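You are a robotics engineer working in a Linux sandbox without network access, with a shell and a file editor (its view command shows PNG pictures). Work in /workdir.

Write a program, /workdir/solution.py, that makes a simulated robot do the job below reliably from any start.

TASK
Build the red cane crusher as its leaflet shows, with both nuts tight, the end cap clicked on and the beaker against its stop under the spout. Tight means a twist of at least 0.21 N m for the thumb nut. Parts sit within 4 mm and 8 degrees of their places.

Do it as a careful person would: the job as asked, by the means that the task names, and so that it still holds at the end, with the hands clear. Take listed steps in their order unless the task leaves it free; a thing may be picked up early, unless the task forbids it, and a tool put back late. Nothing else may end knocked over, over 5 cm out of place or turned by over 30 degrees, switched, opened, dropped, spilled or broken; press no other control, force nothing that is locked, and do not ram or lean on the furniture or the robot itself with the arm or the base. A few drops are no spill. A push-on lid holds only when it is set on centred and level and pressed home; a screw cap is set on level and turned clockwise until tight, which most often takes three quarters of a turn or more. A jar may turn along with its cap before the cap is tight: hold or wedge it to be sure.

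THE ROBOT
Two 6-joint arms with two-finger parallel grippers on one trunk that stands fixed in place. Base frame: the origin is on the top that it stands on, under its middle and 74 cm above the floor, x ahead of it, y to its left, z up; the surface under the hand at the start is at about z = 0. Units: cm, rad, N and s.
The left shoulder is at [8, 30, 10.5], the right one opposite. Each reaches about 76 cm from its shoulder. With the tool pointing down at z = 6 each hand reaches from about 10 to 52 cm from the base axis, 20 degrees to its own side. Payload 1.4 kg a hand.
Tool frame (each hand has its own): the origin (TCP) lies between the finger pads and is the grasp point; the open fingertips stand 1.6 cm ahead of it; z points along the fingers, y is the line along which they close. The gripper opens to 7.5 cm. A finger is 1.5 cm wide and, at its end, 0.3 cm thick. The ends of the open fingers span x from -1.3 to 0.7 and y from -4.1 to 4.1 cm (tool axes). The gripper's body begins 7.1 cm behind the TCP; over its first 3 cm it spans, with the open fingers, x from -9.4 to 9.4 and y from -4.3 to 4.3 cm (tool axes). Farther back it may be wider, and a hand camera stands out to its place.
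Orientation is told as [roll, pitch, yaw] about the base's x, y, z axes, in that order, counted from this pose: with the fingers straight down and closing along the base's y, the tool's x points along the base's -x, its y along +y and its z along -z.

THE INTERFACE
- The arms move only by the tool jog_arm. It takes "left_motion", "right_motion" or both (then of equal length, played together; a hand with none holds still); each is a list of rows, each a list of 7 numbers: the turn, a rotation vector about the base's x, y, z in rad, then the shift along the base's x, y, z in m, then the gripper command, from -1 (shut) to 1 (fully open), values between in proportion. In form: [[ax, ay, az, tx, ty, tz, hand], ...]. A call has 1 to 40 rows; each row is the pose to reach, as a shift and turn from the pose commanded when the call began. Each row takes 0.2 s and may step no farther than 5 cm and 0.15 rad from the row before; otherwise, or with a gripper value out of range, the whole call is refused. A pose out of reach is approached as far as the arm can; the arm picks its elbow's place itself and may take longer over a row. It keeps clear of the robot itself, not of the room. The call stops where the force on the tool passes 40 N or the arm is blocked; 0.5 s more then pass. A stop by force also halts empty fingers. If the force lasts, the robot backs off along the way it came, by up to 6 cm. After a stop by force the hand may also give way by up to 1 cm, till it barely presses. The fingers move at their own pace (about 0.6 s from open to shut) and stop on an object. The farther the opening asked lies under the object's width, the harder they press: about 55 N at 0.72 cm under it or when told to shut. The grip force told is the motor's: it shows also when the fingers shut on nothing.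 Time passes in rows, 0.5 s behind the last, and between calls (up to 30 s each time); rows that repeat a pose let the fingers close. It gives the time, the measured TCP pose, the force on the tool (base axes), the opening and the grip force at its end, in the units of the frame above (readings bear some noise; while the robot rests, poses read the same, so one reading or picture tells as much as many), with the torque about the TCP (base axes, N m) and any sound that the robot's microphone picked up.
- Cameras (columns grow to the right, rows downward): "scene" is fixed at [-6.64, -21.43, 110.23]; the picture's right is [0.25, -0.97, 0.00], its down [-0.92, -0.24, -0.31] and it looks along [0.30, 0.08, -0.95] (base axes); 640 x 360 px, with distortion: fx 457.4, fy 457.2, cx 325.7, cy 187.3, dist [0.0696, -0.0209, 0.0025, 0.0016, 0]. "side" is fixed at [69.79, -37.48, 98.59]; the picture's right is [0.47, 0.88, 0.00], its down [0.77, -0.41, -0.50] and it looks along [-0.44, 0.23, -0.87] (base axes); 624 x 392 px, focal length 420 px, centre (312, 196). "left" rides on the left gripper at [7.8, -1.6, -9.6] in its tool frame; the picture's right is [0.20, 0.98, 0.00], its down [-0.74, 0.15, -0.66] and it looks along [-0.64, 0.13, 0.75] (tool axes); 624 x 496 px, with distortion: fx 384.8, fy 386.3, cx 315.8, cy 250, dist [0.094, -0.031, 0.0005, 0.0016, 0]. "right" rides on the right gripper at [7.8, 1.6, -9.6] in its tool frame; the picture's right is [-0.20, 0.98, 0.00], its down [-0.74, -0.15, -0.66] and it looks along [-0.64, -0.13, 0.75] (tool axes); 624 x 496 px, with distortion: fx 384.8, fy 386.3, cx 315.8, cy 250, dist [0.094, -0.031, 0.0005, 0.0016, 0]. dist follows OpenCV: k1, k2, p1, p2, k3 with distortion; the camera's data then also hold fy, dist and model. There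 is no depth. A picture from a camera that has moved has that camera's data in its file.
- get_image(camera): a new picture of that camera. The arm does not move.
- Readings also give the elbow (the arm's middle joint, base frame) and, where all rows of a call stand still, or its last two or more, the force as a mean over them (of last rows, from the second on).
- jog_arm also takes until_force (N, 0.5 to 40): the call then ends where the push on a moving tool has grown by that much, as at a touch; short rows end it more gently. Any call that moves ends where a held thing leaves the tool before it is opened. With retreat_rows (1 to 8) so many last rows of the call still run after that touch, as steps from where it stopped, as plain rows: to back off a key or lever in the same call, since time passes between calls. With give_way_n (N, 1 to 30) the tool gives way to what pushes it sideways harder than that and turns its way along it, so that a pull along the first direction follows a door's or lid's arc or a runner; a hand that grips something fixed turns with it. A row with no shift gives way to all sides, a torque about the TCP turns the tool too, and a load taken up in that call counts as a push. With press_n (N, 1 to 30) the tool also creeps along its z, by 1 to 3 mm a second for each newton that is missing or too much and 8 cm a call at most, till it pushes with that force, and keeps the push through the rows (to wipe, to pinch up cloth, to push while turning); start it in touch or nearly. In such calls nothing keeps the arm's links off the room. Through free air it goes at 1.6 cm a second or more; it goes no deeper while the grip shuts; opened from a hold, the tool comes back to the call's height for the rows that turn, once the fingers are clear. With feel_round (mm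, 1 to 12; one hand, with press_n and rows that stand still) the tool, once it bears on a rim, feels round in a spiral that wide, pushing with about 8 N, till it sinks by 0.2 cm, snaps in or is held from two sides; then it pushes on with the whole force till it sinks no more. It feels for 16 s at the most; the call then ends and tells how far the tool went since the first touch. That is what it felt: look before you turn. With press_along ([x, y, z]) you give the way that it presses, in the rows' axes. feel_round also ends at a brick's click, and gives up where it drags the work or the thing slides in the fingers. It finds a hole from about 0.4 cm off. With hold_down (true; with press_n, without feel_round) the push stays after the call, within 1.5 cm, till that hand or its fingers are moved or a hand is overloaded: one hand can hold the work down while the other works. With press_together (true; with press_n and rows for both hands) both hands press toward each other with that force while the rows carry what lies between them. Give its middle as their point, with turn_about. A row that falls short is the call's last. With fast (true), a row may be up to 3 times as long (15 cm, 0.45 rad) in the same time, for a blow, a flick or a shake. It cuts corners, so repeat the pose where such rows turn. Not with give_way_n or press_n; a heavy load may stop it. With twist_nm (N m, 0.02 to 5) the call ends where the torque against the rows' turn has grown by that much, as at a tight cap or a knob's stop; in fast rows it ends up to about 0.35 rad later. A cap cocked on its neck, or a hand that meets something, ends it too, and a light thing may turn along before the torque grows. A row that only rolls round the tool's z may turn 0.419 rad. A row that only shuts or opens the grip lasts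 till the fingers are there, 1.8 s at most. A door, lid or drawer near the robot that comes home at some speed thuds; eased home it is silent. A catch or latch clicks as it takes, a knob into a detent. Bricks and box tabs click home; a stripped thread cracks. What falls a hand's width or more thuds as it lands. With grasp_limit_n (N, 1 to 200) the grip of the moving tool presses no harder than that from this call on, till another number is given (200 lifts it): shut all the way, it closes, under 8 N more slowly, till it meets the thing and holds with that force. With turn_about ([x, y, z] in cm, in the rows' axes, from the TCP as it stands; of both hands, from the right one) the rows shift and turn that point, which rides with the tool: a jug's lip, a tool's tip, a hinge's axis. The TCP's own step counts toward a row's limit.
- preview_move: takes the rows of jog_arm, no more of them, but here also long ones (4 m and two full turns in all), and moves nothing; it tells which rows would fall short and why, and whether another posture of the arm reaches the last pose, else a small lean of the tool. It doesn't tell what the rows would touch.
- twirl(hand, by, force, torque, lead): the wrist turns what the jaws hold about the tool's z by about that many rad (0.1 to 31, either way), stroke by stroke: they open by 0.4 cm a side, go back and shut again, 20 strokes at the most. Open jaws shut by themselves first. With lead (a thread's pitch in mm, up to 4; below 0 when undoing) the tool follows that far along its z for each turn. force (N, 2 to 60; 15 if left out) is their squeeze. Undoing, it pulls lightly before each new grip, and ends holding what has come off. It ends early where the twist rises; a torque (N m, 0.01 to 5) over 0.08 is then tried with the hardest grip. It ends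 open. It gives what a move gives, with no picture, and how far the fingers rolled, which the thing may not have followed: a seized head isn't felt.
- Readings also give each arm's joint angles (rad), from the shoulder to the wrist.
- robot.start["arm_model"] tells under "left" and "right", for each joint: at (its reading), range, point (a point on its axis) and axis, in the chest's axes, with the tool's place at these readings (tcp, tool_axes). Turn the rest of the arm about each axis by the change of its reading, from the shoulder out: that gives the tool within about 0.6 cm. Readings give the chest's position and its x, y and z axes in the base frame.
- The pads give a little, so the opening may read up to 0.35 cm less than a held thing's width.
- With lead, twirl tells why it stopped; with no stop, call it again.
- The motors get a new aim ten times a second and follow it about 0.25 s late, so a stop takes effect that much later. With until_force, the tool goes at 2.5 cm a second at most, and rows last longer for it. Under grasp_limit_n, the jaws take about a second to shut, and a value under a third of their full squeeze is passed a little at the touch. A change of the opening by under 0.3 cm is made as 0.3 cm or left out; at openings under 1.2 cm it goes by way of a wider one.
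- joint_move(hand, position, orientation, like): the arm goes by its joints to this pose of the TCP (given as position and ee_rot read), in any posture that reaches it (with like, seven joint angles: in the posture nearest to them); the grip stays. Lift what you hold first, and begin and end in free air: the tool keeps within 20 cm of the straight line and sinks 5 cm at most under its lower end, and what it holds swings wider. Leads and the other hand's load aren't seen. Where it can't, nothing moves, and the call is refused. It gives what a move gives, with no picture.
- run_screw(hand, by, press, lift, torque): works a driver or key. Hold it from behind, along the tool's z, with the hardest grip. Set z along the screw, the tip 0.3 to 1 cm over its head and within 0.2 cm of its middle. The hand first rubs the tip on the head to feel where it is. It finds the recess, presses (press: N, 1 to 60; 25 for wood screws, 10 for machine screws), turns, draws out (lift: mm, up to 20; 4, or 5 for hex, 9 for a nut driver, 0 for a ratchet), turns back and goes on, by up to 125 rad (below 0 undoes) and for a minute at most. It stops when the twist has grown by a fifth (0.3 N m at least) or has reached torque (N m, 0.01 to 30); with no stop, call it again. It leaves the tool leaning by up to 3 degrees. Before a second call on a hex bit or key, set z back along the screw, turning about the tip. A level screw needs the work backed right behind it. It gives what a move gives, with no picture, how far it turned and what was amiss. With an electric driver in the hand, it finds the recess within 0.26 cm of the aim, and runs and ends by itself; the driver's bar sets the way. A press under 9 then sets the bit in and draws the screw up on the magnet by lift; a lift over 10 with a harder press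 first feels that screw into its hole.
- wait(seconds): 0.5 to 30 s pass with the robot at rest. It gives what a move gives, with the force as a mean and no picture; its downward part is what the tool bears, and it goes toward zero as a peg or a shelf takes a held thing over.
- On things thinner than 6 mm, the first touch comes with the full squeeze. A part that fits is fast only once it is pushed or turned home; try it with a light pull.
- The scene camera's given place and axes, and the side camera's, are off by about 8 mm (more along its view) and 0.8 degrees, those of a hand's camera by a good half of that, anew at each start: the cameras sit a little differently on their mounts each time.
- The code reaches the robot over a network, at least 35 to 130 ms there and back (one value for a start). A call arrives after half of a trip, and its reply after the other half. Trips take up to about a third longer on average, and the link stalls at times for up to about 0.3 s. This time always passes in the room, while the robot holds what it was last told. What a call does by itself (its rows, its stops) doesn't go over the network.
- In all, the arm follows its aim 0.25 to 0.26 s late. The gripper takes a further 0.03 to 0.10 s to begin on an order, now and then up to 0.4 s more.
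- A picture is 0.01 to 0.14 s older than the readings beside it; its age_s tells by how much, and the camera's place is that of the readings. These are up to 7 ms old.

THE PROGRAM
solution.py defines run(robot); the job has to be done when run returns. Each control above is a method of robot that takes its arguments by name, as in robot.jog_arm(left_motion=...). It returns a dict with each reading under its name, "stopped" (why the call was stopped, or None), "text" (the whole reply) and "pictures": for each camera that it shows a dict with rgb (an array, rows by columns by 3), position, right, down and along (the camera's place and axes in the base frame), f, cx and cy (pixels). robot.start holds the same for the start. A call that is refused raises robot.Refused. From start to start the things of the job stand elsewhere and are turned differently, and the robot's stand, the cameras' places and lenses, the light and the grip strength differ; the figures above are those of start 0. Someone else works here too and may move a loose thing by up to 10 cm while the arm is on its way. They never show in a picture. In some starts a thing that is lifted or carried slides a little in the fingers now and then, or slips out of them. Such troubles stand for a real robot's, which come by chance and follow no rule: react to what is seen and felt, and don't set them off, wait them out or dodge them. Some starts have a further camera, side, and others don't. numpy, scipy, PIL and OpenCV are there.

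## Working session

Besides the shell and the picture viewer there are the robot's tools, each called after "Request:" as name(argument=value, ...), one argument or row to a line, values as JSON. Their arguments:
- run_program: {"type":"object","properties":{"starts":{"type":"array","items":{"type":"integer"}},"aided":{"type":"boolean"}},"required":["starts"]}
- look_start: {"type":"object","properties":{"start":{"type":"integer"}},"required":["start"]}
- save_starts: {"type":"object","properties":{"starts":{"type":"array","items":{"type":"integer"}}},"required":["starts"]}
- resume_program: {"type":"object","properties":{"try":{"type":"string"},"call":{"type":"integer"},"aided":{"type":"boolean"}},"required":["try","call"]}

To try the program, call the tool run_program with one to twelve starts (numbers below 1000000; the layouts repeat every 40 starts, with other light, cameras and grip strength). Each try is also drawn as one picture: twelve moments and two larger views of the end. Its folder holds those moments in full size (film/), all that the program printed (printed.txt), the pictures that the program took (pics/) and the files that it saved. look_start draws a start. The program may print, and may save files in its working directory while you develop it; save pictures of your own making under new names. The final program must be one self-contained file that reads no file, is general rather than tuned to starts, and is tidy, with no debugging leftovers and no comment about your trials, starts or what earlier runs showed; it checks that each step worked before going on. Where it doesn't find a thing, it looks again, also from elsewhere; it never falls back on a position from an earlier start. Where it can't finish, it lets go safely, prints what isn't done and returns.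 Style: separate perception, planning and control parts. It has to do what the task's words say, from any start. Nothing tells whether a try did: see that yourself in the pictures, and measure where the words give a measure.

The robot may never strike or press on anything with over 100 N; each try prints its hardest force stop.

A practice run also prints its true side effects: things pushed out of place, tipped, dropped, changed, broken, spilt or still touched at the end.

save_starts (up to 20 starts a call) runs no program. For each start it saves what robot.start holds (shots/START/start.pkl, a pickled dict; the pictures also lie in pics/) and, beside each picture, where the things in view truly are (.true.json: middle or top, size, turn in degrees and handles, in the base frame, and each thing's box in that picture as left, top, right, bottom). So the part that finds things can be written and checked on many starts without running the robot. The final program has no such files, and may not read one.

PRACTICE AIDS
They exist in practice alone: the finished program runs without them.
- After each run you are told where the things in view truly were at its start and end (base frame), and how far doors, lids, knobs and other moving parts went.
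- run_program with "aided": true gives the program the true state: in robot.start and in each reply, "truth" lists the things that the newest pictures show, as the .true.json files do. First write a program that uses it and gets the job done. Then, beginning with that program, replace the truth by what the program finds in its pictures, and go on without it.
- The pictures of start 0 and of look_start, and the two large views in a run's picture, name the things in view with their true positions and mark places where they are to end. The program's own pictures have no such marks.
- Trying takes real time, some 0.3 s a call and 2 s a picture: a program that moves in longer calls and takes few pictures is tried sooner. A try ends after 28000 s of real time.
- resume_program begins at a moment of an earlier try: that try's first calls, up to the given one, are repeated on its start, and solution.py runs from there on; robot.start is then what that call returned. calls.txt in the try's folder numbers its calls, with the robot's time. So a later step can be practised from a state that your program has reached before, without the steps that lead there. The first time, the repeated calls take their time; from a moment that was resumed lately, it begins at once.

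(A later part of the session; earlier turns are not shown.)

```bash
cd /workdir && cat src/k_work.py src/l_build.py
```

```text
class Worker(Scout):
    """Takes parts up and sets them down, guided by the hands' cameras. `tried` is the hand that last set about such a
    thing, with its posture."""
    tried = None

    def sighted(self, part, picture, span, lying):
        """Corrects the pose of a part, lying or in the air, by a fresh picture. Tells whether that shows it."""
        fit, frame = find_nearby(part, picture, self.scene.screens([part]), span, lying)
        moved = carry(frame.at, part.kind.shape.middle) - part.middle()
        log("sighted", part.kind.name, moved, fit)
        if fit > np.interp(norm(moved), (0.4, 0.9), (0.12, 0.42)):
            part.frame = frame
        return part.frame is frame

    def take(self, leg, alone=True):
        """Shuts a hand on a part in a leg's hold. Unless it is `alone`, the other arm has to stay where it is."""
        part, hand, drive = leg.part, leg.hand, self.drive
        grasp = part.frame.world() @ leg.hold
        self.tried = hand, self.arms[hand].joints_for(grasp)
        opening, back = self.approach(hand, part, leg.grip, grasp)
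        self.go(hand, self.arms[hand].joints_for(shifted(grasp, back)), opening, alone)
        for share, span in ((0.3, 1.0), (0.0, 0.3)):
            before = part.frame.world()
            if not (self.sighted(part, self.picture(hand), span, alone) or part.seat or not alone):
                raise Missed(f"the {part.kind.name} is not where it was")
            grasp = follows(part.kind, before, part.frame.world(), leg.grip.point) @ grasp
            drive.reach(hand, shifted(grasp, share * back))
            if share and drive.force(hand) > 16:
                raise Trouble(f"the hand meets something on its way to the {part.kind.name}")
        log("at grasp", step_between(drive.tool(hand), grasp)[3:])
        if self.pinch(hand, part, leg.grip) > 0.2 and leg.grip.past:
            drive.fingers(hand, max(opening, drive.opening(hand) + 0.5))
            axis = part.frame.world()[:3, 2]
            drive.reach(hand, shifted(grasp, -0.25 * axis * np.sign(axis @ grasp[:3, 2])))
            self.pinch(hand, part, leg.grip)
        self.take_over(hand, part, leg.grip)

    def pick(self, leg):
        shift = way_off(self.scene, leg.part) if leg.drag is None else leg.drag
        try:
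            self.take(leg)
        except Missed:
            self.withdraw(leg.hand)
            self.forget(leg.part)
            raise
        self.drive.load[leg.hand] = leg.part.kind.mass
        self.drive.reach(leg.hand, shifted(self.drive.tool(leg.hand), shift))

    def hand_over(self, leg):
        """Passes a held part to the other hand, which takes it in a leg's hold."""
        drive, part, taker, giver = self.drive, leg.part, leg.hand, OTHER[leg.hand]
        self.check_hold(giver)
        holds = {giver: inverse(self.in_tool(giver)), taker: leg.hold}
        spaces = {hand: Space(self.arms[hand], self.riding(hand), self.scene.solids()) for hand in HANDS}
        self.go(giver, self.arms[giver].joints_for(meeting_pose(spaces, holds, self.rng) @ holds[giver]))
        self.check_hold(giver)
        at, riding = drive.tool(giver) @ self.in_tool(giver), self.held.pop(giver).frame
        part.loosen(at)
        self.scene.parts.append(part)
        try:
            self.take(leg, False)
        except Trouble:
            with contextlib.suppress(Trouble):
                self.withdraw(taker)
            self.scene.parts.remove(part)
            part.frame, self.held[giver] = riding, part
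            raise
        drive.load[taker] = part.kind.mass
        drive.relax(giver)
        drive.fingers(giver, FULL_OPENING)
        drive.reach(giver, drive.tool(giver) @ pose(-5 * Z))
        self.park(giver)

    def check_hold(self, hand, least=0.14):
        """Finds the held part's pose in the fingers; returns the picture that told it."""
        part = self.held[hand]
        if not self.holds(hand):
            raise Trouble(f"the {part.kind.name} has slipped from the fingers")
        picture = self.picture(hand)
        if find_in_hand(part, [picture], self.arms[hand].mount()) < least:
            raise Trouble(f"the {part.kind.name} has shifted in the fingers")
        return picture

    def put(self, hand, rests):
        """Sets the held part down on the table, in the first of the rests that the hand can take it to."""
        drive, arm, kind = self.drive, self.arms[hand], self.held[hand].kind
        self.check_hold(hand, -1.0)
        turns = {0: np.arange(0, 360, 5), 1: np.zeros(1), 12: np.arange(15, 360, 30)}[kind.fold] * DEG
        for let_go, lying in rests:
            with contextlib.suppress(Trouble):
                at = best_pose(arm, self.scene.solids(), self.in_tool(hand), drive.opening(hand) + 0.9,
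                               let_go @ spin(turns), (0.1 * Z, 2.5 * Z))
                break
        else:
            raise Trouble(f"no place to set the {kind.name} down")
        tool = at @ inverse(self.in_tool(hand))
        self.tried = hand, arm.joints_for(tool)
        self.go(hand, arm.joints_for(shifted(tool, 2.5 * Z)))
        drive.reach(hand, shifted(tool, -0.25 * Z), 3.0)
        log("put", step_between(tool, drive.tool(hand))[3:])
        part = self.let_go(hand, 1.4)
        drive.play(hand, [drive.wish[hand]] * 4)
        part.frame.at = lying @ inverse(let_go) @ at if kind.fold else lying
        self.withdraw(hand)
        if not np.allclose(let_go, lying):
            self.forget(part)

    def put_aside(self, hand):
        part = self.held[hand]
        self.put(hand, itertools.chain(rests_for(self.scene, part), topples_for(self.scene, part, self.rng)))


class Fitting:
    """Brings the part that a hand holds into its seat, while the other hand's camera watches."""

    def __init__(self, worker, hand, seat):
        self.worker, self.hand, self.seat = worker, hand, seat
        self.drive, self.scene, self.arm, self.part = worker.drive, worker.scene, worker.arms[hand], worker.held[hand]
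        self.out = self.scene.base.frame.at[:3, :3] @ seat.out
        self.seated, self.watched = None, False
        self.places = (np.array([(x, 0, 0) for x, _ in STUDS]) if seat.kind is PLATE
                       else 0.7 * heading(np.arange(4) * np.pi / 2))

    def mesh_turn(self, at):
        """The least turn with which a gear in a pose meshes with the gear on the long shaft."""
        mate = next((part for part in self.scene.parts if part.kind is GEAR and part.seat
                     and part.seat.shaft is ROLL_SEATS[0]), None)
        if mate is None or self.seat.kind is not GEAR:
            return 0.0
        between = np.arctan2(*(at[:3, 3] - mate.middle())[1::-1])
        return wrap(2 * between - yaw_of(mate.frame.world()) - yaw_of(at) + np.pi / 12, np.pi / 6)

    def posture(self, distance):
        return self.arm.joints_for(shifted(self.seated, distance * self.out))

    def arrive(self):
        """Takes the part to where it waits before the first gate, and the other camera to a view of it."""
        worker, hand, seat = self.worker, self.hand, self.seat
        worker.check_hold(hand)
        turns = np.zeros(1) if seat.kind.fold == 1 else np.arange(96) * np.pi / 48
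        poses = self.scene.base.frame.at @ pose(seat.place) @ spin(turns)
        poses = poses @ spin(np.array([self.mesh_turn(at) for at in poses]))
        at = best_pose(self.arm, self.scene.solids(), worker.in_tool(hand), self.drive.opening(hand), poses,
                       way_in(self.scene, seat))
        self.seated = at @ inverse(worker.in_tool(hand))
        worker.tried = hand, self.posture(seat.gates[0])
        waiting = np.array([self.posture(seat.gates[0] + more) for more in (0.8, 1.1, 1.4, 1.7)])
        merits = worker.space(hand).clearance(waiting, 0.8) + 0.02 * np.arange(4) * (self.arm.room(waiting) > 0.04)
        worker.go(hand, waiting[merits.argmax()])
        self.watch(at)

    def watch(self, at):
        worker, hand, other, seat = self.worker, self.hand, OTHER[self.hand], self.seat
        postures = [self.drive.joints(hand), self.posture(seat.gates[0] / 2), self.posture(seat.drop)]
        middles, radii = (np.concatenate(each) for each in zip(*[worker.balls(hand, q) for q in postures]))
        space = Space(worker.arms[other], hand_balls(other, FULL_OPENING), self.scene.solids(), (middles, radii))
        points = np.concatenate([carry(at, self.places) + (gate + more) * self.out
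                                 for gate, more in ((seat.gates[0], 0.8), (seat.gates[0], 0.0), (seat.gates[-1], 0.0))])
        eye = carry(self.drive.tool(hand), self.arm.mount()[:3, 3])
        for q in side_views(space, self.drive.lenses[other], self.drive.balls(hand), points, eye, self.scene.screens(),
                            self.drive.joints(other), worker.rng):
            with contextlib.suppress(Trouble):
                if travel_between(q, self.drive.joints(other)) > 0.02:
                    worker.go(other, q, FULL_OPENING, tidy=False)
                self.watched = True
                return
        worker.make_room(hand, postures)

    def measure(self, gate):
        """Finds in fresh pictures the tool's pose, as the arm's model has it, in which the part is seated. Tells how
        far the hindmost of the part's places has still to go."""
        part, seat, base = self.part, self.seat, self.scene.base
        pictures = [self.worker.check_hold(self.hand)]
        if self.watched:
            pictures.append(self.worker.picture(OTHER[self.hand]))
        modelled, found = pictures[0].frame.at, find_crusher(self.scene, pictures, part)
        if found[base][0] < 0.3:
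            raise Trouble("the crusher is not where it was")
        if self.watched and found[part][0] < 0.55:
            find_in_hand(part, pictures, self.arm.mount(), self.scene.screens())
            find_crusher(self.scene, pictures, part)
        into_model = modelled @ inverse(pictures[0].frame.at)
        goal = base.frame.at @ pose(seat.place)
        if seat.shaft and gate == seat.gates[0]:
            top = carry(self.scene.fitted(seat.shaft).frame.world(), (seat.place[2] + gate - seat.shaft.place[2]) * Z)
            goal = shifted(goal, (top - goal[:3, 3]) * [1, 1, 0])
        log("off", (at := inverse(goal) @ part.frame.world())[:3, 3], "tilt", at[:2, 2] / DEG, "yaw", yaw_of(at) / DEG)
        move = follows(part.kind, part.frame.world(), goal, (0, 0, 0))
        move = turn_about(goal[:3, 3], rot_about(Z, self.mesh_turn(move @ part.frame.world()))) @ move
        self.seated = into_model @ move @ inverse(into_model) @ self.drive.tool(self.hand)
        places = carry(part.frame.world(), self.places)
        log("to go", (places - carry(move, places)) @ self.out)
        return np.max((places - carry(move, places)) @ self.out)

    def offset(self):
        """How far the part has still to go along its way, and its shift across the way."""
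        origin = self.worker.in_tool(self.hand)[:3, 3]
        offset = carry(self.drive.tool(self.hand), origin) - carry(self.seated, origin)
        return offset @ self.out, offset - (offset @ self.out) * self.out

    def slide(self, distance):
        """Moves the part on to a distance from its seat, a short way at a time, till something stops it."""
        while True:
            aim = max(distance, self.offset()[0] - 1.8)
            self.drive.reach(self.hand, shifted(self.seated, aim * self.out), 3.5)
            log("slide", aim, *self.offset(), self.drive.readings[self.hand + "_ft_force"])
            if aim == distance or self.offset()[0] > aim + 1.0:
                return

    def run_up(self, gate):
        """The distance from the seat at which the hand best sets out for a gate."""
        distances = gate + np.array((0.3, 0.6, 0.9, 1.2) if gate == self.seat.gates[0] else (0.3, 0.6))
        postures = np.array([self.posture(distance) for distance in distances])
        space = Space(self.arm, hand_balls(self.hand, self.drive.opening(self.hand)), self.scene.solids())
        merits = space.clearance(postures, 0.2) + 0.05 * distances * (self.arm.room(postures) > 0.02)
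        return distances[merits.argmax()]

    def peck(self, gate, distance, aside):
        """Draws the part back from a gate and moves it on to a distance from its seat, shifted aside."""
        drive, hand = self.drive, self.hand
        up = drive.line(hand, shifted(self.seated, aside + self.run_up(gate) * self.out), step=0.7)
        down = drive.line(hand, shifted(self.seated, aside + distance * self.out), self.arm.tool(up[-1]), 0.5)
        drive.play(hand, [*up, up[-1], *down])

    def enter(self, gate):
        """Gets the part past one of its seat's gates. After a miss it aims anew, and then a little round about."""
        drive, hand, seat, aside = self.drive, self.hand, self.seat, np.zeros(3)
        low = max(gate - 0.7, seat.drop - 0.2)
        if gate != seat.gates[0]:
            self.slide(gate + 0.5)
        for misses in range(7):
            if misses or gate == seat.gates[0] or seat.kind in (GEAR, PLATE):
                self.measure(gate)
            if misses:
                self.peck(gate, gate + 0.3, 0 * Z)
                aside = 0.15 * (misses > 1) * np.cross(heading(2.5 * misses), self.out) - 0.7 * self.offset()[1]
            self.peck(gate, low, aside)
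            if gate - 0.35 <= self.offset()[0] < gate - 0.05:
                drive.reach(hand, shifted(self.seated, aside + (low - 0.35) * self.out), 2.5)
            log("peck", gate, *self.offset(), drive.readings[hand + "_ft_force"], drive.opening(hand))
            if self.offset()[0] < gate - 0.35:
                plain = not misses and norm(self.offset()[1]) < 0.35 and (seat.kind, gate) != (PLATE, seat.gates[-1])
                if plain or self.measure(gate) < gate - 0.15 and norm(self.offset()[1]) < 0.6:
                    return
            drive.reach(hand, shifted(drive.tool(hand), max(gate + 0.4 - self.offset()[0], 0.2) * self.out), 3.5)
        raise Trouble(f"the {seat.kind.name} does not go in")

    def insert(self):
        """Brings the part into its seat and lets it go. If it does not go in, it is drawn back."""
        worker, seat = self.worker, self.seat
        self.arrive()
        self.drive.sounds.clear()
        try:
            for gate in seat.gates:
                self.enter(gate)
            self.slide(seat.drop - 0.25)
            if seat.kind is CAP and not self.snapped():
                self.press()
        except Trouble as trouble:
            log("  in fitting:", trouble)
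            if worker.holds(self.hand):
                self.drive.push[self.hand] = np.zeros(3)
                self.drive.reach(self.hand, shifted(self.seated, (seat.gates[0] + 0.8) * self.out), 3.5)
                raise
        worker.let_go(self.hand).sit(seat, self.scene.base)
        worker.withdraw(self.hand)

    def snapped(self):
        return bool({"snap", "click"} & {*self.drive.sounds})

    def press(self):
        """Pushes the part home, harder and harder, till it snaps, the arm is at its limit or the fingers slip."""
        drive, hand = self.drive, self.hand
        for force in range(6, 52, 3):
            before = self.offset()[0]
            drive.push[hand] = -force * self.out
            stopped = drive.play(hand, [self.posture(0.0)] * 3)
            log("press", force, *self.offset(), drive.readings[hand + "_ft_force"], drive.sounds)
            if self.snapped():
                return
            if stopped or self.offset()[0] < before - 0.8 or norm(self.offset()[1]) > 0.6 + 0.03 * force:
                break
        raise Trouble(f"the {self.seat.kind.name} does not snap on")


class Screwing:
    """Turns a thumb nut down its stud, stroke by stroke, with a leaning hand."""
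    OPEN, TWIST = 4.1, 0.42

    def __init__(self, worker, nut):
        self.worker, self.drive, self.scene, self.nut = worker, worker.drive, worker.scene, nut
        self.at = self.scene.base.frame.at @ pose((*nut.seat.place[:2], PLATE_TOP + 0.2))
        solids = self.scene.solids([nut])
        plans = {hand: longest_stroke(Space(worker.arms[hand], hand_balls(hand, self.OPEN), solids), self.at)
                 for hand in HANDS}
        self.hand = min(plans, key=lambda hand: plans[hand][0])
        self.tools = plans[self.hand][1]
        if self.tools is None:
            raise Trouble("no hand can turn the thumb nut")
        self.arm = worker.arms[self.hand]
        log("stroke", self.hand, 7.5 * (len(self.tools) - 1), np.arccos(-self.tools[0][2, 2]) / DEG, plans[self.hand][0])

    def sight(self):
        """Finds the nut's height over the plate, and sets the stroke about the nut as the hand's camera sees it."""
        picture = self.worker.picture(self.hand)
        modelled, self.nut.frame.cov = picture.frame.at, doubt(np.array([0.5, 0.5, 1]) * DEG, (0.03, 0.03, 0.3))
        find_crusher(self.scene, [picture])
        at = modelled @ inverse(picture.frame.at) @ self.scene.base.frame.at
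        shift = carry(at, (*self.nut.seat.place[:2], PLATE_TOP + 0.2)) - self.at[:3, 3]
        self.at, self.tools = shifted(self.at, shift), shifted(self.tools, shift)
        log("nut", shift, self.nut.frame.at[2, 3] - PLATE_TOP)
        return self.nut.frame.at[2, 3] - PLATE_TOP

    def arrive(self):
        worker, grasp = self.worker, self.tools[len(self.tools) // 2]
        worker.tried = self.hand, self.arm.joints_for(grasp)
        worker.make_room(self.hand, self.arm.joints_for(self.tools))
        back = worker.approach(self.hand, self.nut, NUT.grips[0], grasp)[1]
        worker.go(self.hand, self.arm.joints_for(shifted(grasp, back)), self.OPEN)
        self.sight()
        self.drive.reach(self.hand, self.tools[len(self.tools) // 2])
        self.swing_back()

    def postures(self, step):
        """The stroke's postures, a step of turn apart."""
        turns = -np.arange(0, (len(self.tools) - 1) * np.pi / 24, step)
        return self.arm.joints_for(turn_about(self.at[:3, 3], rot_about(Z, turns)) @ self.tools[0])

    def swing_back(self):
        """Opens the fingers and takes them back to the stroke's start."""
        self.drive.relax(self.hand)
        self.drive.fingers(self.hand, self.OPEN)
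        postures = self.postures(7.5 * DEG)
        self.drive.play(self.hand, postures[travel_between(postures, self.drive.joints(self.hand)).argmin()::-1])

    def grip(self):
        self.drive.fingers(self.hand, 2.0)
        if not 2.4 < self.drive.opening(self.hand) < 3.2:
            self.drive.fingers(self.hand, self.OPEN)
            raise Trouble("the fingers did not get the thumb nut")

    def twist(self):
        return self.drive.readings[f"{self.hand}_moment"][2]

    def run_down(self):
        """Turns the nut till it bears on the plate. Returns the twist that the arm reads when the nut runs free."""
        free, height, turned, stops = [0.05], self.sight(), 0.0, 0
        for _ in range(90):
            self.grip()
            stopped = self.drive.play(self.hand, self.postures((6 if height > 0.25 else 3) * DEG), twist_nm=0.25)
            free += [self.twist()] * (not stopped)
            self.swing_back()
            turned, stops = turned + len(self.tools) * np.pi / 24, stops + 1 if stopped else 0
            if stopped or turned > 2.5 * np.pi:
                before, height, turned = height, self.sight(), 0.0
                if stopped and height < (0.1 if stops < 3 else 0.33):
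                    return np.median(free)
                if not stopped and height > max(before - 0.04, 0.3):
                    break
        if height > THREAD - 0.15:
            self.nut.loosen(self.nut.frame.world())
        raise Trouble("the thumb nut does not run down its stud")

    def tighten(self):
        self.arrive()
        wanted = self.run_down() + self.TWIST
        for _ in range(4):
            self.grip()
            for posture in self.postures(2 * DEG):
                if self.drive.play(self.hand, [posture] * 2) or self.twist() > wanted:
                    break
            twist = self.twist()
            log("twist", twist, wanted)
            self.drive.relax(self.hand)
            self.drive.fingers(self.hand, self.OPEN)
            if twist > wanted:
                self.nut.frame.at, self.nut.frame.cov = pose((*self.nut.seat.place[:2], PLATE_TOP)), doubt(0.01, 0.03)
                return
            self.swing_back()
        raise Trouble("the thumb nut does not get tight")


# ======================================================================================================================
# Control: the job
# ======================================================================================================================

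class Builder(Worker):
    """Works through the leaflet's steps, checks each, and sets right what goes wrong."""

    def __init__(self, robot):
        super().__init__(robot)
        self.done, self.leg, self.misses = 0, None, 0
        self.turns_left, self.aligned = 8, False

    def build(self):
        self.survey()
        for seat in SEATS:
            self.persist(seat)
            self.done += 1

    def persist(self, seat, patience=15):
        """Does a seat's step, again and again if need be."""
        while True:
            try:
                self.complete(seat)
                break
            except SETBACKS as trouble:
                log("TROUBLE", trouble)
                patience -= 5 if isinstance(trouble, Lost) else 1
                if patience <= 0:
                    raise
                self.recover(seat)
        for arm in self.arms.values():
            arm.start_afresh()

    def complete(self, seat):
        if seat.kind is CAP and not self.scene.fitted(CRANK_SEAT):
            self.complete(CRANK_SEAT)
        self.fill(seat)
        part = self.scene.fitted(seat)
        if seat.kind is NUT:
            Screwing(self, part).tighten()
        if seat.kind in (CRANK, CAP):
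            self.align_crank()
        if seat.kind is CAP and "pop" in self.drive.sounds:
            part.loosen(part.frame.world())
            raise Trouble("the end cap has come off")

    def fill(self, seat):
        """Gets a part into a seat, by way of the table where no one hold will do."""
        for _ in range(7):
            if self.scene.fitted(seat):
                return
            if not self.held:
                leg = self.choose_leg(seat)
                log("LEG", SEATS.index(seat), leg.part.kind.name, leg.hand, leg.part.middle(), np.arctan2(-leg.hold[2, 0], -leg.hold[2, 2]) / DEG, leg.grip.point, leg.rest is not None, leg.drag, leg.effort)
                self.leg, self.misses = leg, 0
                self.pick(leg)
            (hand, part), = self.held.items()
            if part.kind is not seat.kind:
                self.put_aside(hand)
            elif self.leg.drag is not None:
                self.let_go(hand)
                self.withdraw(hand)
            elif self.misses % 3 == 2 or self.leg.grip.slack:
                self.put_aside(hand)
            elif self.leg.rest:
                self.put(hand, [self.leg.rest])
            elif self.leg.then:
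                log("PASS", self.leg.then.hand, self.leg.then.grip.point, np.arctan2(-self.leg.then.hold[2, 0], -self.leg.then.hold[2, 2]) / DEG)
                self.hand_over(self.leg.then)
                self.leg, self.misses = self.leg.then, 0
            else:
                Fitting(self, hand, seat).insert()
                self.confirm(part)
        raise Trouble(f"the {seat.kind.name} does not get to its seat")

    def choose_leg(self, seat):
        """The first leg towards a seat. If there is none, one of the parts for it is to be looked at afresh; if that
        does not help, the arms may come nearer to the robot's body, from which the robot itself keeps them."""
        self.retrieve(seat.kind)
        for part in [part for part in self.scene.parts if part.absences > 1 and not part.seat]:
            log("ABSENT", part.kind.name, part.middle())
            self.forget(part)
            self.retrieve(part.kind)
        try:
            return plan_leg(self.arms, self.scene, seat)
        except Trouble:
            for part in self.scene.loose(seat.kind)[:1]:
                self.forget(part)
                for arm in self.arms.values():
                    arm.shy[BODY] = max(arm.shy[BODY] - 0.6 * (self.misses > 1), -1.2)
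            raise

    def confirm(self, part):
        """Checks that a part sits in its seat. If it does not, it counts as loose or as lost."""
        scene, seat = self.scene, part.seat

        def look_closely():
            self.check_base()
            part.sit(seat, scene.base)
            return find_in_seat(scene, part, self.view(part, (17, 28), 3))

        at = find_in_seat(scene, part, [self.picture(hand) for hand in HANDS])
        if at is None or not sits_well(seat, at):
            at = look_closely()
        if at is None:
            self.forget(part)
            self.retrieve(part.kind)
            if part.kind not in scene.missing():
                raise Trouble(f"the {part.kind.name} has fallen from its seat")
            scene.parts.append(part)
            at = look_closely()
        if at is None:
            self.forget(part)
            raise Lost(f"the {part.kind.name} is not to be seen in its seat")
        part.loosen(scene.base.frame.at @ at)
        if not sits_well(seat, at):
            raise Trouble(f"the {part.kind.name} does not sit well")
        part.sit(seat, scene.base, 0.25)

    def align_crank(self):
        """Turns the crank if it does not point as the leaflet shows."""
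        scene, crank = self.scene, self.scene.fitted(CRANK_SEAT)
        while True:
            at, seat = find_in_seat(scene, crank, self.view(crank, (22, 34))), crank.seat
            self.aligned = at is not None and abs(yaw_of(at)) < 3.5 * DEG
            if self.aligned or not self.turns_left:
                return
            self.turns_left -= 1
            if at is not None:
                turn = np.clip(-yaw_of(at), -0.8, 0.8)
                turns = turn_about(carry(scene.base.frame.at, seat.place), rot_about(Z, np.linspace(0, turn, 12)))
                leg = Handling(self.arms, scene, crank).turning_leg(turns[[0, 6, -1]] @ crank.frame.world())
                log("TURN", turn / DEG, leg.hand, leg.grip.point)
                self.take(leg)
                try:
                    self.drive.play(leg.hand, self.arms[leg.hand].joints_for(turns @ self.drive.tool(leg.hand)))
                finally:
                    self.let_go(leg.hand).sit(seat, scene.base, 0.5)
                self.withdraw(leg.hand)

    def recover(self, seat):
        """Takes stock after a step that failed."""
        if self.tried:
            self.arms[self.tried[0]].failed_in.append(self.tried[1])
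        self.tried, self.misses, self.floor = None, self.misses + 1, 0.0
        for hand in HANDS:
            with contextlib.suppress(*SETBACKS):
                if hand in self.held and not self.holds(hand):
                    self.forget(self.let_go(hand))
                self.withdraw(hand)
        with contextlib.suppress(*SETBACKS):
            self.check_base()
            if seat.kind is CAP and self.scene.fitted(CRANK_SEAT) and not self.scene.fitted(seat):
                self.confirm(self.scene.fitted(CRANK_SEAT))

    def leave(self):
        """Sets down what is held and takes the hands clear."""
        for hand in HANDS * 4:
            with contextlib.suppress(*SETBACKS):
                if hand in self.held and not self.holds(hand):
                    self.forget(self.let_go(hand))
                if hand in self.held:
                    self.put_aside(hand)
            with contextlib.suppress(*SETBACKS):
                self.park(hand)


def run(robot):
    builder = Builder(robot)
    try:
        builder.build()
    except SETBACKS as trouble:
        print(f"Stopped: {trouble}. Not done:", ", ".join(seat.kind.name for seat in SEATS[builder.done:]))
    else:
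        if not builder.aligned:
            print("Not done: the crank is not seen to point as the leaflet shows.")
    finally:
        builder.leave()
```

```bash
cd /workdir && sed -n 275,365p <(cat src/h_path.py src/h_plan.py)
```

```text
    holds, possible = (np.concatenate([holds_for(kind, grip)[k].reshape(-1, *shape) for grip in kind.grips])
                       for k, shape in enumerate([(4, 4), ()]))
    own = np.repeat([grip.effort / 2 + 1.5 * kind.mass * abs(grip.point[0]) for grip in kind.grips], 2 * len(LEANS))
    own += edge_on(kind, holds)
    places, gaps = carry(holds[possible], balls[:, :3])[..., ::2], np.zeros((len(holds), len(holds)))
    for row, mine in zip(np.flatnonzero(possible), places):
        apart = cdist(places.reshape(-1, 2), mine).reshape(len(places), len(balls), -1)
        gaps[row, possible] = (apart - balls[:, 3] - balls[:, 3:]).min((1, 2))
    efforts = np.where(gaps > 3.8, LEG_EFFORT + own + own[:, None] + 1.5 * ramp(-gaps, -6, -3.8), np.inf)
    return np.block([[efforts + np.inf, efforts], [efforts, efforts + np.inf]])


def levelled(kind, at):
    """A round part's pose, turned about its axis so that its y is level."""
    return at if kind.fold == 1 else at @ spin(np.arctan2(at[2, 1], at[2, 0]))


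def posture_efforts(space, tools, shifts):
    """How awkward it is to take tool poses, each at all the shifts; infinite where it cannot be done."""
    q = np.array([space.arm.joints_for(shifted(tools, shift)) for shift in shifts])
    room = space.arm.room(q).min(0)
    gaps = np.where(room > 0.018, 1.5, -9.0)
    for postures in q:
        free = gaps > -GRAZE
        gaps[free] = np.minimum(gaps[free], space.clearance(postures[free], 1.5, SLOPE))
    stretch = norm((tools[:, :3, 3] - space.arm.foot()[:3, 3])[:, :2]) / 60
    blind = ramp(tools[:, 2, :3] @ space.arm.mount()[:3, 2], -0.45, 0.0)
    tight = 0.7 * np.exp(-gaps / 0.4) - 30 * np.minimum(gaps, 0)
    failed = sum(4 * np.exp(-(travel_between(q[-1], bad) / 0.4) ** 2) for bad in space.arm.failed_in)
    efforts = 0.08 / np.maximum(room, 0.01) + 0.6 * (1 + tools[:, 2, 2]) + 0.5 * stretch ** 2 + 1.5 * blind
    return np.where(gaps > -GRAZE, efforts + tight + failed, np.inf)


def way_in(scene, seat):
    """The shifts from a seat at which its part is let go, is half way, and waits before the first gate."""
    out = scene.base.frame.at[:3, :3] @ seat.out
    return np.outer((seat.drop, (seat.drop + seat.gates[0]) / 2, seat.gates[0] + 0.8), out)


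def way_off(scene, part):
    """The shift that frees a part from where it lies, be that under something or in the way into a seat."""
    base, at = scene.base.frame.at, part.frame.world()
    for seat in SEATS:
        along, across = seat.offset(inverse(base) @ at)
        if seat.kind is part.kind and across < 0.7 and -0.5 < along < seat.gates[0]:
            return base[:3, :3] @ seat.out * (seat.gates[0] + 0.8 - along)
    shifts = np.r_[[0 * Z, 2.5 * Z], 2.5 * heading(np.arange(12) * np.pi / 6) + 1.2 * Z]
    middles = carry(at, part.kind.balls[:, :3]) + shifts[:, None]
    gaps = np.min([solid.distance(middles) - part.kind.balls[:, 3] for solid in scene.walls()], (0, 2))
    return shifts[1 if gaps[1] > min(gaps[0] - 0.1, 0.3) else 1 + gaps[1:].argmax()]


@dataclass
class Leg:
    """One move of a part by one hand: into its seat, to the other hand for the leg `then`, along the table by the shift
    `drag`, or onto the table, where `rest` holds the poses in which it is let go and in which it then lies."""
    part: Part
    hand: str
    grip: Grip
    hold: np.ndarray
    rest: tuple = None
    effort: float = 0.0
    then: object = None
    drag: np.ndarray = None


class Handling:
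    """Plans how a part gets to its seat: by which hand and grip, and where it is set down and gripped anew."""

    def __init__(self, arms, scene, part):
        self.scene, self.part, self.kind = scene, part, part.kind
        self.solids, self.start = scene.solids([part]), levelled(part.kind, part.frame.world())
        self.arms, self.spaces = arms, {}
        for hand, grip in itertools.product(HANDS, self.kind.grips):
            self.spaces[hand, grip] = self.space(hand, closing_balls(hand, grip.width))

    def space(self, hand, riding):
        """What a hand has to keep clear of, with the upper part of the other arm as it stands when parked."""
        upper = carry(self.arms[OTHER[hand]].frames(PARK)[1], LINK_BALLS[1][:4, :3])
        return Space(self.arms[hand], riding, self.solids, (upper, LINK_BALLS[1][:4, 3] - 2.4))

    def efforts(self, at, shifts):
        """For each hand and grip, the effort of each hold on the part in a pose, and when shifted from there."""
        found = {}
        for (hand, grip), space in self.spaces.items():
            holds, possible = holds_for(self.kind, grip)
            tools = at @ holds
            ends = carry(tools, [[9, 0, -10.7], [-9.4, 0, -7]])[..., 2]
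            possible = possible & (ends.min(-1) > 1) & (tools[..., 2, 2] < 0.2) & (np.abs(tools[..., 2, 1]) < 0.5)
            lever = np.cross(carry(at, self.kind.centre) - carry(at, grip.point), Z)
            strain = 0.098 * self.kind.mass * np.abs(tools[..., :3, 1] @ lever)
```

```bash
cd /workdir && cat src/j_hands.py src/i_drive.py && grep -n "def by_a_foot" -A6 src/f_find.py && grep -n "def accept" -A14 src/f_find.py
```

```text
FREE = 2.3


class Hands:
    """Moves the hands among the things on the table, and takes and lets go of parts."""

    def __init__(self, robot):
        self.drive, self.rng = Driver(robot), np.random.default_rng(0)
        self.arms, self.scene, self.held = self.drive.arms, Scene(), {}
        self.unseen, self.floor = [block((43, 90), (-100, 100), (0, 27.5))], 19.0
        self.last_seen = None

    def holds(self, hand):
        """Whether there is something between the fingers."""
        drive = self.drive
        return drive.readings[f"{hand}_grip_force"] > 4 and drive.opening(hand) > drive.asked[hand] + 0.08

    def picture(self, hand):
        picture = self.drive.picture(hand)
        call_roll(self.scene, picture)
        return picture

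    def forget(self, part):
        """Takes a part off the scene, to be sought round where it was."""
        self.scene.parts.remove(part)
        self.last_seen = part.kind, part.middle()

    def in_tool(self, hand):
        """The held part's pose in the tool frame."""
        return self.arms[hand].mount() @ self.held[hand].frame.at

    def riding(self, hand, *openings):
        balls = [hand_balls(hand, opening) for opening in openings or [self.drive.opening(hand)]]
        if hand in self.held:
            own = self.held[hand].kind.balls
            balls.append(np.c_[carry(self.in_tool(hand), own[:, :3]), own[:, 3]])
        return np.concatenate(balls)

    def balls(self, hand, q=None):
        return self.arms[hand].balls(self.drive.joints(hand) if q is None else q, self.riding(hand))

    def space(self, hand, *openings, without=()):
        return Space(self.arms[hand], self.riding(hand, *openings), self.scene.solids(without) + self.unseen,
                     self.balls(OTHER[hand]), self.floor)

    def park(self, hand):
        if travel_between(self.drive.joints(hand), PARK) > 0.1:
            self.go(hand, PARK, tidy=False)

    def make_room(self, hand, postures):
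        """Parks the other arm if it stands near any of the postures."""
        near = Space(self.arms[hand], self.riding(hand), [], self.balls(OTHER[hand]), floor=-99)
        alone = Space(self.arms[hand], self.riding(hand), [], floor=-99)
        if np.any(near.clearance(postures, 3.0) < alone.clearance(postures, 3.0) - 0.01):
            self.park(OTHER[hand])

    def go(self, hand, goal, opening=None, tidy=True):
        """Takes an arm to a posture, clear of everything; the fingers change their opening in free air."""
        drive, start = self.drive, self.drive.joints(hand)
        if tidy:
            self.make_room(hand, start + (goal - start) * np.linspace(0.2, 1, 9)[:, None])
        openings = [drive.opening(hand)] + [opening] * (opening is not None)
        space, wide = self.space(hand), self.space(hand, *openings)
        unfound = {kind for kind in self.scene.missing() if kind.shape.size > 3}
        laden = hand in self.held and travel_between(start, goal) > 0.6 and unfound <= {self.held[hand].kind}
        if not laden and wide.line_is_free(start, goal, np.clip(wide.clearance([start, goal]).min() - 0.05, 0.8, FREE)):
            drive.follow(hand, [start, goal], opening=opening)
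            return
        out = space.way_out(start, 1.0, self.rng)
        out += wide.way_out(out[-1], FREE, self.rng)[1:]
        into = wide.way_out(goal, FREE, self.rng)[::-1]
        try:
            between = laden and wide.low_way(out[-1], into[0], self.rng) or wide.path(out[-1], into[0], self.rng)
        except Trouble:
            if not tidy:
                raise
            self.park(OTHER[hand])
            between = self.space(hand, *openings).path(out[-1], into[0], self.rng)
        drive.follow(hand, out, 7.0)
        drive.follow(hand, between, 14.0 if drive.load[hand] > 0.1 else 20.0, opening)
        drive.follow(hand, into, 7.0)

    def withdraw(self, hand, gap=1.5):
        self.drive.follow(hand, self.space(hand).way_out(self.drive.joints(hand), gap, self.rng), 7.0)

    def approach(self, hand, part, grip, grasp):
        """The opening, and the step back from a grasp, with which the fingers best get round a part."""
        arm, best = self.arms[hand], (-np.inf,)
        up = unit(Z - grasp[:3, 1] * grasp[2, 1])
        backs = [rot_about(grasp[:3, 1], turn) @ unit(share * up - (1 - share) * grasp[:3, 2]) * length
                 for share, turn in ((0, 0), (0.5, 0), (1, 0), (0, 0.5), (0, -0.5)) for length in (5.0, 3.5, 2.5)]
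        steps = np.array([0, 0.15, 0.3, 0.5, 0.75, 1])[:, None, None] * backs
        q = arm.joints_for(shifted(grasp, steps)).reshape(-1, 6)
        for more in (2.0, 1.3, 0.8, 0.5):
            opening = min(grip.width + more, FULL_OPENING)
            space = Space(arm, hand_balls(hand, opening), self.scene.solids())
            gaps = space.clearance(q, 1.5, SLOPE).reshape(6, -1)
            merits = 3 * np.minimum(gaps.min(0), 0.6) + np.minimum(gaps, 0.9).mean(0) + gaps[-1] + 0.1 * norm(backs)
            merits += 0.1 * more - 0.01 * np.arange(len(backs))
            if merits.max() > best[0]:
                best = merits.max(), gaps[:, merits.argmax()].min(), opening, backs[merits.argmax()]
        if best[1] < -GRAZE - 0.1:
            raise Trouble(f"no room for the fingers round the {part.kind.name}")
        return best[2:]

    def pinch(self, hand, part, grip):
        """Shuts the fingers on a part. Tells by how much they then stand wider than the grip's width."""
        self.drive.fingers(hand, max(grip.width - grip.slack - (0.45 if part.kind is BEAKER else 1.0), 0))
        log("closed", part.kind.name, round(self.drive.opening(hand) - grip.width, 2), self.drive.readings[f"{hand}_grip_force"])
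        return self.drive.opening(hand) - grip.width

    def take_over(self, hand, part, grip):
        """Checks that the fingers have got a part, which from then on rides with the hand's camera."""
        drive, kind = self.drive, part.kind
        if not -0.45 - grip.slack < drive.opening(hand) - grip.width < 0.2:
            drive.fingers(hand, min(max(grip.width, drive.opening(hand)) + 1.0, FULL_OPENING))
            raise Missed(f"the fingers did not get the {kind.name}")
        held = inverse(drive.tool(hand)) @ part.frame.world()
        point, axis = carry(held, grip.point), held[:3, 2]
        square = rot_onto(axis, axis if grip.slack else unit(axis * [1, 0, 1]))
        held = shifted(turn_about(point, square) @ held, -point[1] * Y)
        mount = self.arms[hand].mount()
        turn = np.kron(np.eye(2), mount[:3, :3])
        cov = doubt(np.array([0.7, 2, 0.7]) * DEG, (0.12, 0.05, 0.12))
        cov[:3, :3] += np.outer(axis, axis) * (4 * DEG) ** 2 * (kind.fold > 0)
        part.frame = Frame(inverse(mount) @ held, turn.T @ cov @ turn, Frame(drive.tool(hand) @ mount, None))
        self.scene.parts.remove(part)
        self.held[hand] = part

    def let_go(self, hand, more=0.7):
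        """Opens the fingers a little; the part stays where it is."""
        part, at = self.held[hand], self.drive.tool(hand) @ self.in_tool(hand)
        self.drive.relax(hand)
        self.drive.fingers(hand, min(self.drive.opening(hand) + 0.1 + more, FULL_OPENING))
        del self.held[hand]
        part.loosen(at)
        self.scene.parts.append(part)
        return part


# ======================================================================================================================
# Control: moving the arms
# ======================================================================================================================

class Driver:
    """Moves the arms, keeps their readings and takes their pictures. Postures are true joints unless called read."""
    STIFFNESS = np.array([250.0, 250.0, 250.0, 10.0, 10.0, 10.0])
    LAG = np.array([0.05, 0.1, 0.1, 0.28, 0.25, 0.3]) * DEG

    def __init__(self, robot):
        self.robot, self.readings = robot, dict(robot.start)
        self.lenses = {hand: robot.start["pictures"][hand] for hand in HANDS}
        self.arms, self.drawn = ({hand: Arm(hand) for hand in HANDS} for _ in range(2))
        self.aim = {hand: self.read(hand) for hand in HANDS}
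        self.lead = {hand: np.zeros(6) for hand in HANDS}
        self.push = {hand: np.zeros(3) for hand in HANDS}
        self.asked = dict.fromkeys(HANDS, FULL_OPENING)
        self.load = dict.fromkeys(HANDS, 0.0)
        self.wish = {hand: self.joints(hand) for hand in HANDS}
        self.misses = {hand: [] for hand in HANDS}
        self.sounds, self.halted = [], set()

    def read(self, hand):
        axes = Rotation.from_euler("xyz", self.readings[f"{hand}_ee_rot"]).as_matrix() @ TOOL_DOWN
        return self.drawn[hand].joints_for(pose(self.readings[f"{hand}_position"], axes))

    def joints(self, hand):
        return self.arms[hand].true_joints(self.read(hand), self.load[hand])

    def give(self, hand, q):
        """By how much the load and the push keep the joints from their aims."""
        arm = self.arms[hand]
        pushing = self.push[hand] @ arm.jacobian(q, arm.tool(q)[..., :3, 3])[..., 3:, :] / 100
        return (arm.torques(q, self.load[hand]) - arm.torques(q) - pushing) / self.STIFFNESS

    def relax(self, hand):
        """Aims the arm where it is, so that it neither bears nor presses on anything."""
        q = self.joints(hand)
        self.load[hand], self.push[hand] = 0.0, np.zeros(3)
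        self.play(hand, [q] * 2)

    def tool(self, hand):
        return self.arms[hand].tool(self.joints(hand))

    def opening(self, hand):
        return self.readings[f"{hand}_opening"]

    def force(self, hand):
        return norm(self.readings[f"{hand}_ft_force"])

    def balls(self, hand):
        return self.arms[hand].balls(self.joints(hand), hand_balls(hand, self.opening(hand)))

    def picture(self, hand):
        shot = self.robot.get_image(camera=hand)["pictures"][hand]
        frame = Frame(self.tool(hand) @ self.arms[hand].mount(), doubt(0.2 * DEG, 0.08))
        return Picture(shot, hand, self.read(hand), frame, [self.balls(each) for each in HANDS])

    def play(self, hand, postures, openings=None, **options):
        """Aims at one posture after the other, 0.2 s each. Returns why the arm stopped early, or None. After such a
        stop, the arm takes its load up again by and by."""
        postures = np.array(postures)
        if np.isnan(postures).any():
            raise Trouble(f"the {hand} arm cannot reach there")
        ramp = min(len(postures), 6) if hand in self.halted else 1
        shares = np.minimum(np.arange(1, len(postures) + 1) / ramp, 1)[:, None]
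        aims = self.arms[hand].read_joints(postures, self.load[hand]) - shares * self.give(hand, postures)
        self.halted.discard(hand)
        for aim, step in zip(aims, np.diff(postures, axis=0, prepend=[self.wish[hand]])):
            self.lead[hand] = np.clip(self.lead[hand] + step, -self.LAG, self.LAG)
            aim[:] = np.clip(aim + self.lead[hand], JOINT_LOW - 0.012, JOINT_HIGH + 0.012)
        self.wish[hand] = postures[-1]
        openings = np.broadcast_to(self.asked[hand] if openings is None else openings, len(aims))
        steps = step_between(*(self.drawn[hand].tool(q) for q in (np.r_[[self.aim[hand]], aims[:-1]], aims)))
        counts = np.ceil(np.maximum(norm(steps[:, :3]) / 0.135, norm(steps[:, 3:]) / 4.5) + 1e-9).astype(int)
        aims = np.concatenate([np.linspace(a, b, count + 1)[1:]
                               for a, b, count in zip([self.aim[hand], *aims], aims, counts)])
        openings = np.repeat(np.clip(openings, 0, FULL_OPENING), counts)
        for first in range(0, len(aims), 40):
            part = slice(first, first + 40)
            rows = step_between(self.drawn[hand].tool(self.aim[hand]), self.drawn[hand].tool(aims[part]))
            rows = np.c_[rows[:, :3], rows[:, 3:] / 100, 2 * openings[part] / FULL_OPENING - 1]
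            try:
                reply = self.robot.jog_arm(**{f"{hand}_motion": rows.tolist()}, **options)
            except self.robot.Refused as refusal:
                raise Trouble(f"a move of the {hand} arm was refused ({refusal})") from refusal
            self.readings = {**self.readings, **reply}
            self.sounds += [reply["heard"]] if reply.get("heard") else []
            self.aim[hand], self.asked[hand] = aims[part][-1], openings[part][-1]
            stopped = reply["stopped"] or next((key for key in reply if "as far as" in key or "short" in key), None)
            if stopped:
                for what in BODY, OTHER_ARM:
                    self.arms[hand].shy[what] += 1.0 * (f"meet the {what}" in reply["text"])
                self.aim[hand], self.wish[hand] = self.read(hand), self.joints(hand)
                self.halted.add(hand)
                self.misses[hand].clear()
                return stopped
        return None

    def fingers(self, hand, opening):
        self.play(hand, [self.wish[hand]] * 3, opening)

    def follow(self, hand, way, speed=20.0, opening=None):
        """Goes along postures in free air at about `speed` cm a second, slowing down at each of them."""
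        if len(way) < 2:
            return
        postures = []
        for a, b in zip(way, way[1:]):
            sweep = np.abs(b - a) @ [35, 30, 28, 20, 15, 10]
            count = int(np.ceil(0.62 * sweep / (0.2 * speed))) + 1
            share = np.linspace(0, 1, count + 1)[1:, None]
            postures += list(a + (b - a) * (0.4 * share + 0.6 * share ** 2 * (3 - 2 * share)))
        stopped = self.play(hand, postures + [way[-1]], opening) or self.true_up(hand)
        if stopped:
            reached = travel_between(np.array(postures), self.joints(hand)).argmin()
            if "reach" in stopped and reached > 1:
                self.play(hand, postures[max(reached - 4, 0):reached][::-1])
            raise Trouble(f"the {hand} arm stopped on its way ({stopped})")

    def true_up(self, hand):
        """If an arm in free air rests well off its aim, or time and again a little off it, the robot has moved that
        aim; this sets it right again."""
        arm, wish, misses = self.arms[hand], self.wish[hand], self.misses[hand]
        miss = step_between(self.tool(hand), arm.tool(wish))
        log("miss" * int(norm(miss[3:]) > 0.3), hand, miss * [57, 57, 57, 1, 1, 1], self.readings[f"{hand}_ft_force"])
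        if self.force(hand) > 12:
            return None
        if max(norm(miss[3:]), 15 * norm(miss[:3])) < 0.7:
            misses[:] = misses[-3:] + [miss] * (self.load[hand] < 0.1)
            if len(misses) < 3 or norm(np.median(misses, 0)[3:]) < 0.2:
                return None
            miss = np.median(misses, 0) * [0.5, 0.5, 0.5, 1, 1, 1]
        log("TRUE UP", hand, miss * [57, 57, 57, 1, 1, 1])
        misses.clear()
        self.aim[hand] = self.aim[hand] - np.linalg.pinv(arm.jacobian(wish, arm.tool(wish)[:3, 3])) @ miss
        return self.play(hand, [wish] * 2)

    def line(self, hand, goal, start=None, step=0.5):
        """The postures that take the tool straight to a pose."""
        arm = self.arms[hand]
        start = arm.tool(self.wish[hand]) if start is None else start
        whole = step_between(start, goal)
        count = int(max(norm(whole[3:]), 12 * norm(whole[:3])) / step) + 1
        q = arm.joints_for(nudged(start, whole * np.linspace(0, 1, count + 1)[1:, None]))
        if arm.room(q).min() < -0.01:
            raise Trouble(f"the {hand} arm cannot reach along its line")
        return q

    def reach(self, hand, goal, speed=5.0):
        """Takes the tool straight to a pose nearby."""
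        stopped = self.play(hand, self.line(hand, goal, step=0.2 * speed))
        if stopped:
            raise Trouble(f"the {hand} arm stopped on its way ({stopped})")


425:def by_a_foot(point):
426-    """Whether a point lies where the bolts of an arm's foot may pass for parts."""
427-    return min(solid.distance(point * [1, 1, 0]) for solid in FOOT_PLATES) < 2
428-
429-
430-def spots_in(scene, pictures, xs, ys, on_crusher=False):
431-    """Places that show a sign of a part, the clearest first, as (sign, point)."""
463:def accept(scene, match, fit, evidence):
464-    """Adds a match's part to the scene if it is good enough and has room there."""
465-    part = match.part
466-    if match.fit > fit and match.evidence > evidence and has_room(scene, part):
467-        part.frame = Frame(grounded(scene, part.kind, part.frame.at), doubt(3 * DEG, 0.2))
468-        scene.parts.append(part)
469-        log("ok", part.kind.name, part.middle(), round(match.evidence), match.fit, round(np.arccos(0.999999 * part.frame.at[2, 2]) / DEG))
470-        return True
471-    return False
472-
473-
474-def find_plain_parts(scene, pictures, xs, ys, on_crusher=False):
475-    """Adds the missing parts that pictures of a zone show beyond doubt. Returns the spots at which others may lie."""
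476-    spots = spots_in(scene, pictures, xs, ys, on_crusher)
477-    for sign, spot in spots[:80]:
```

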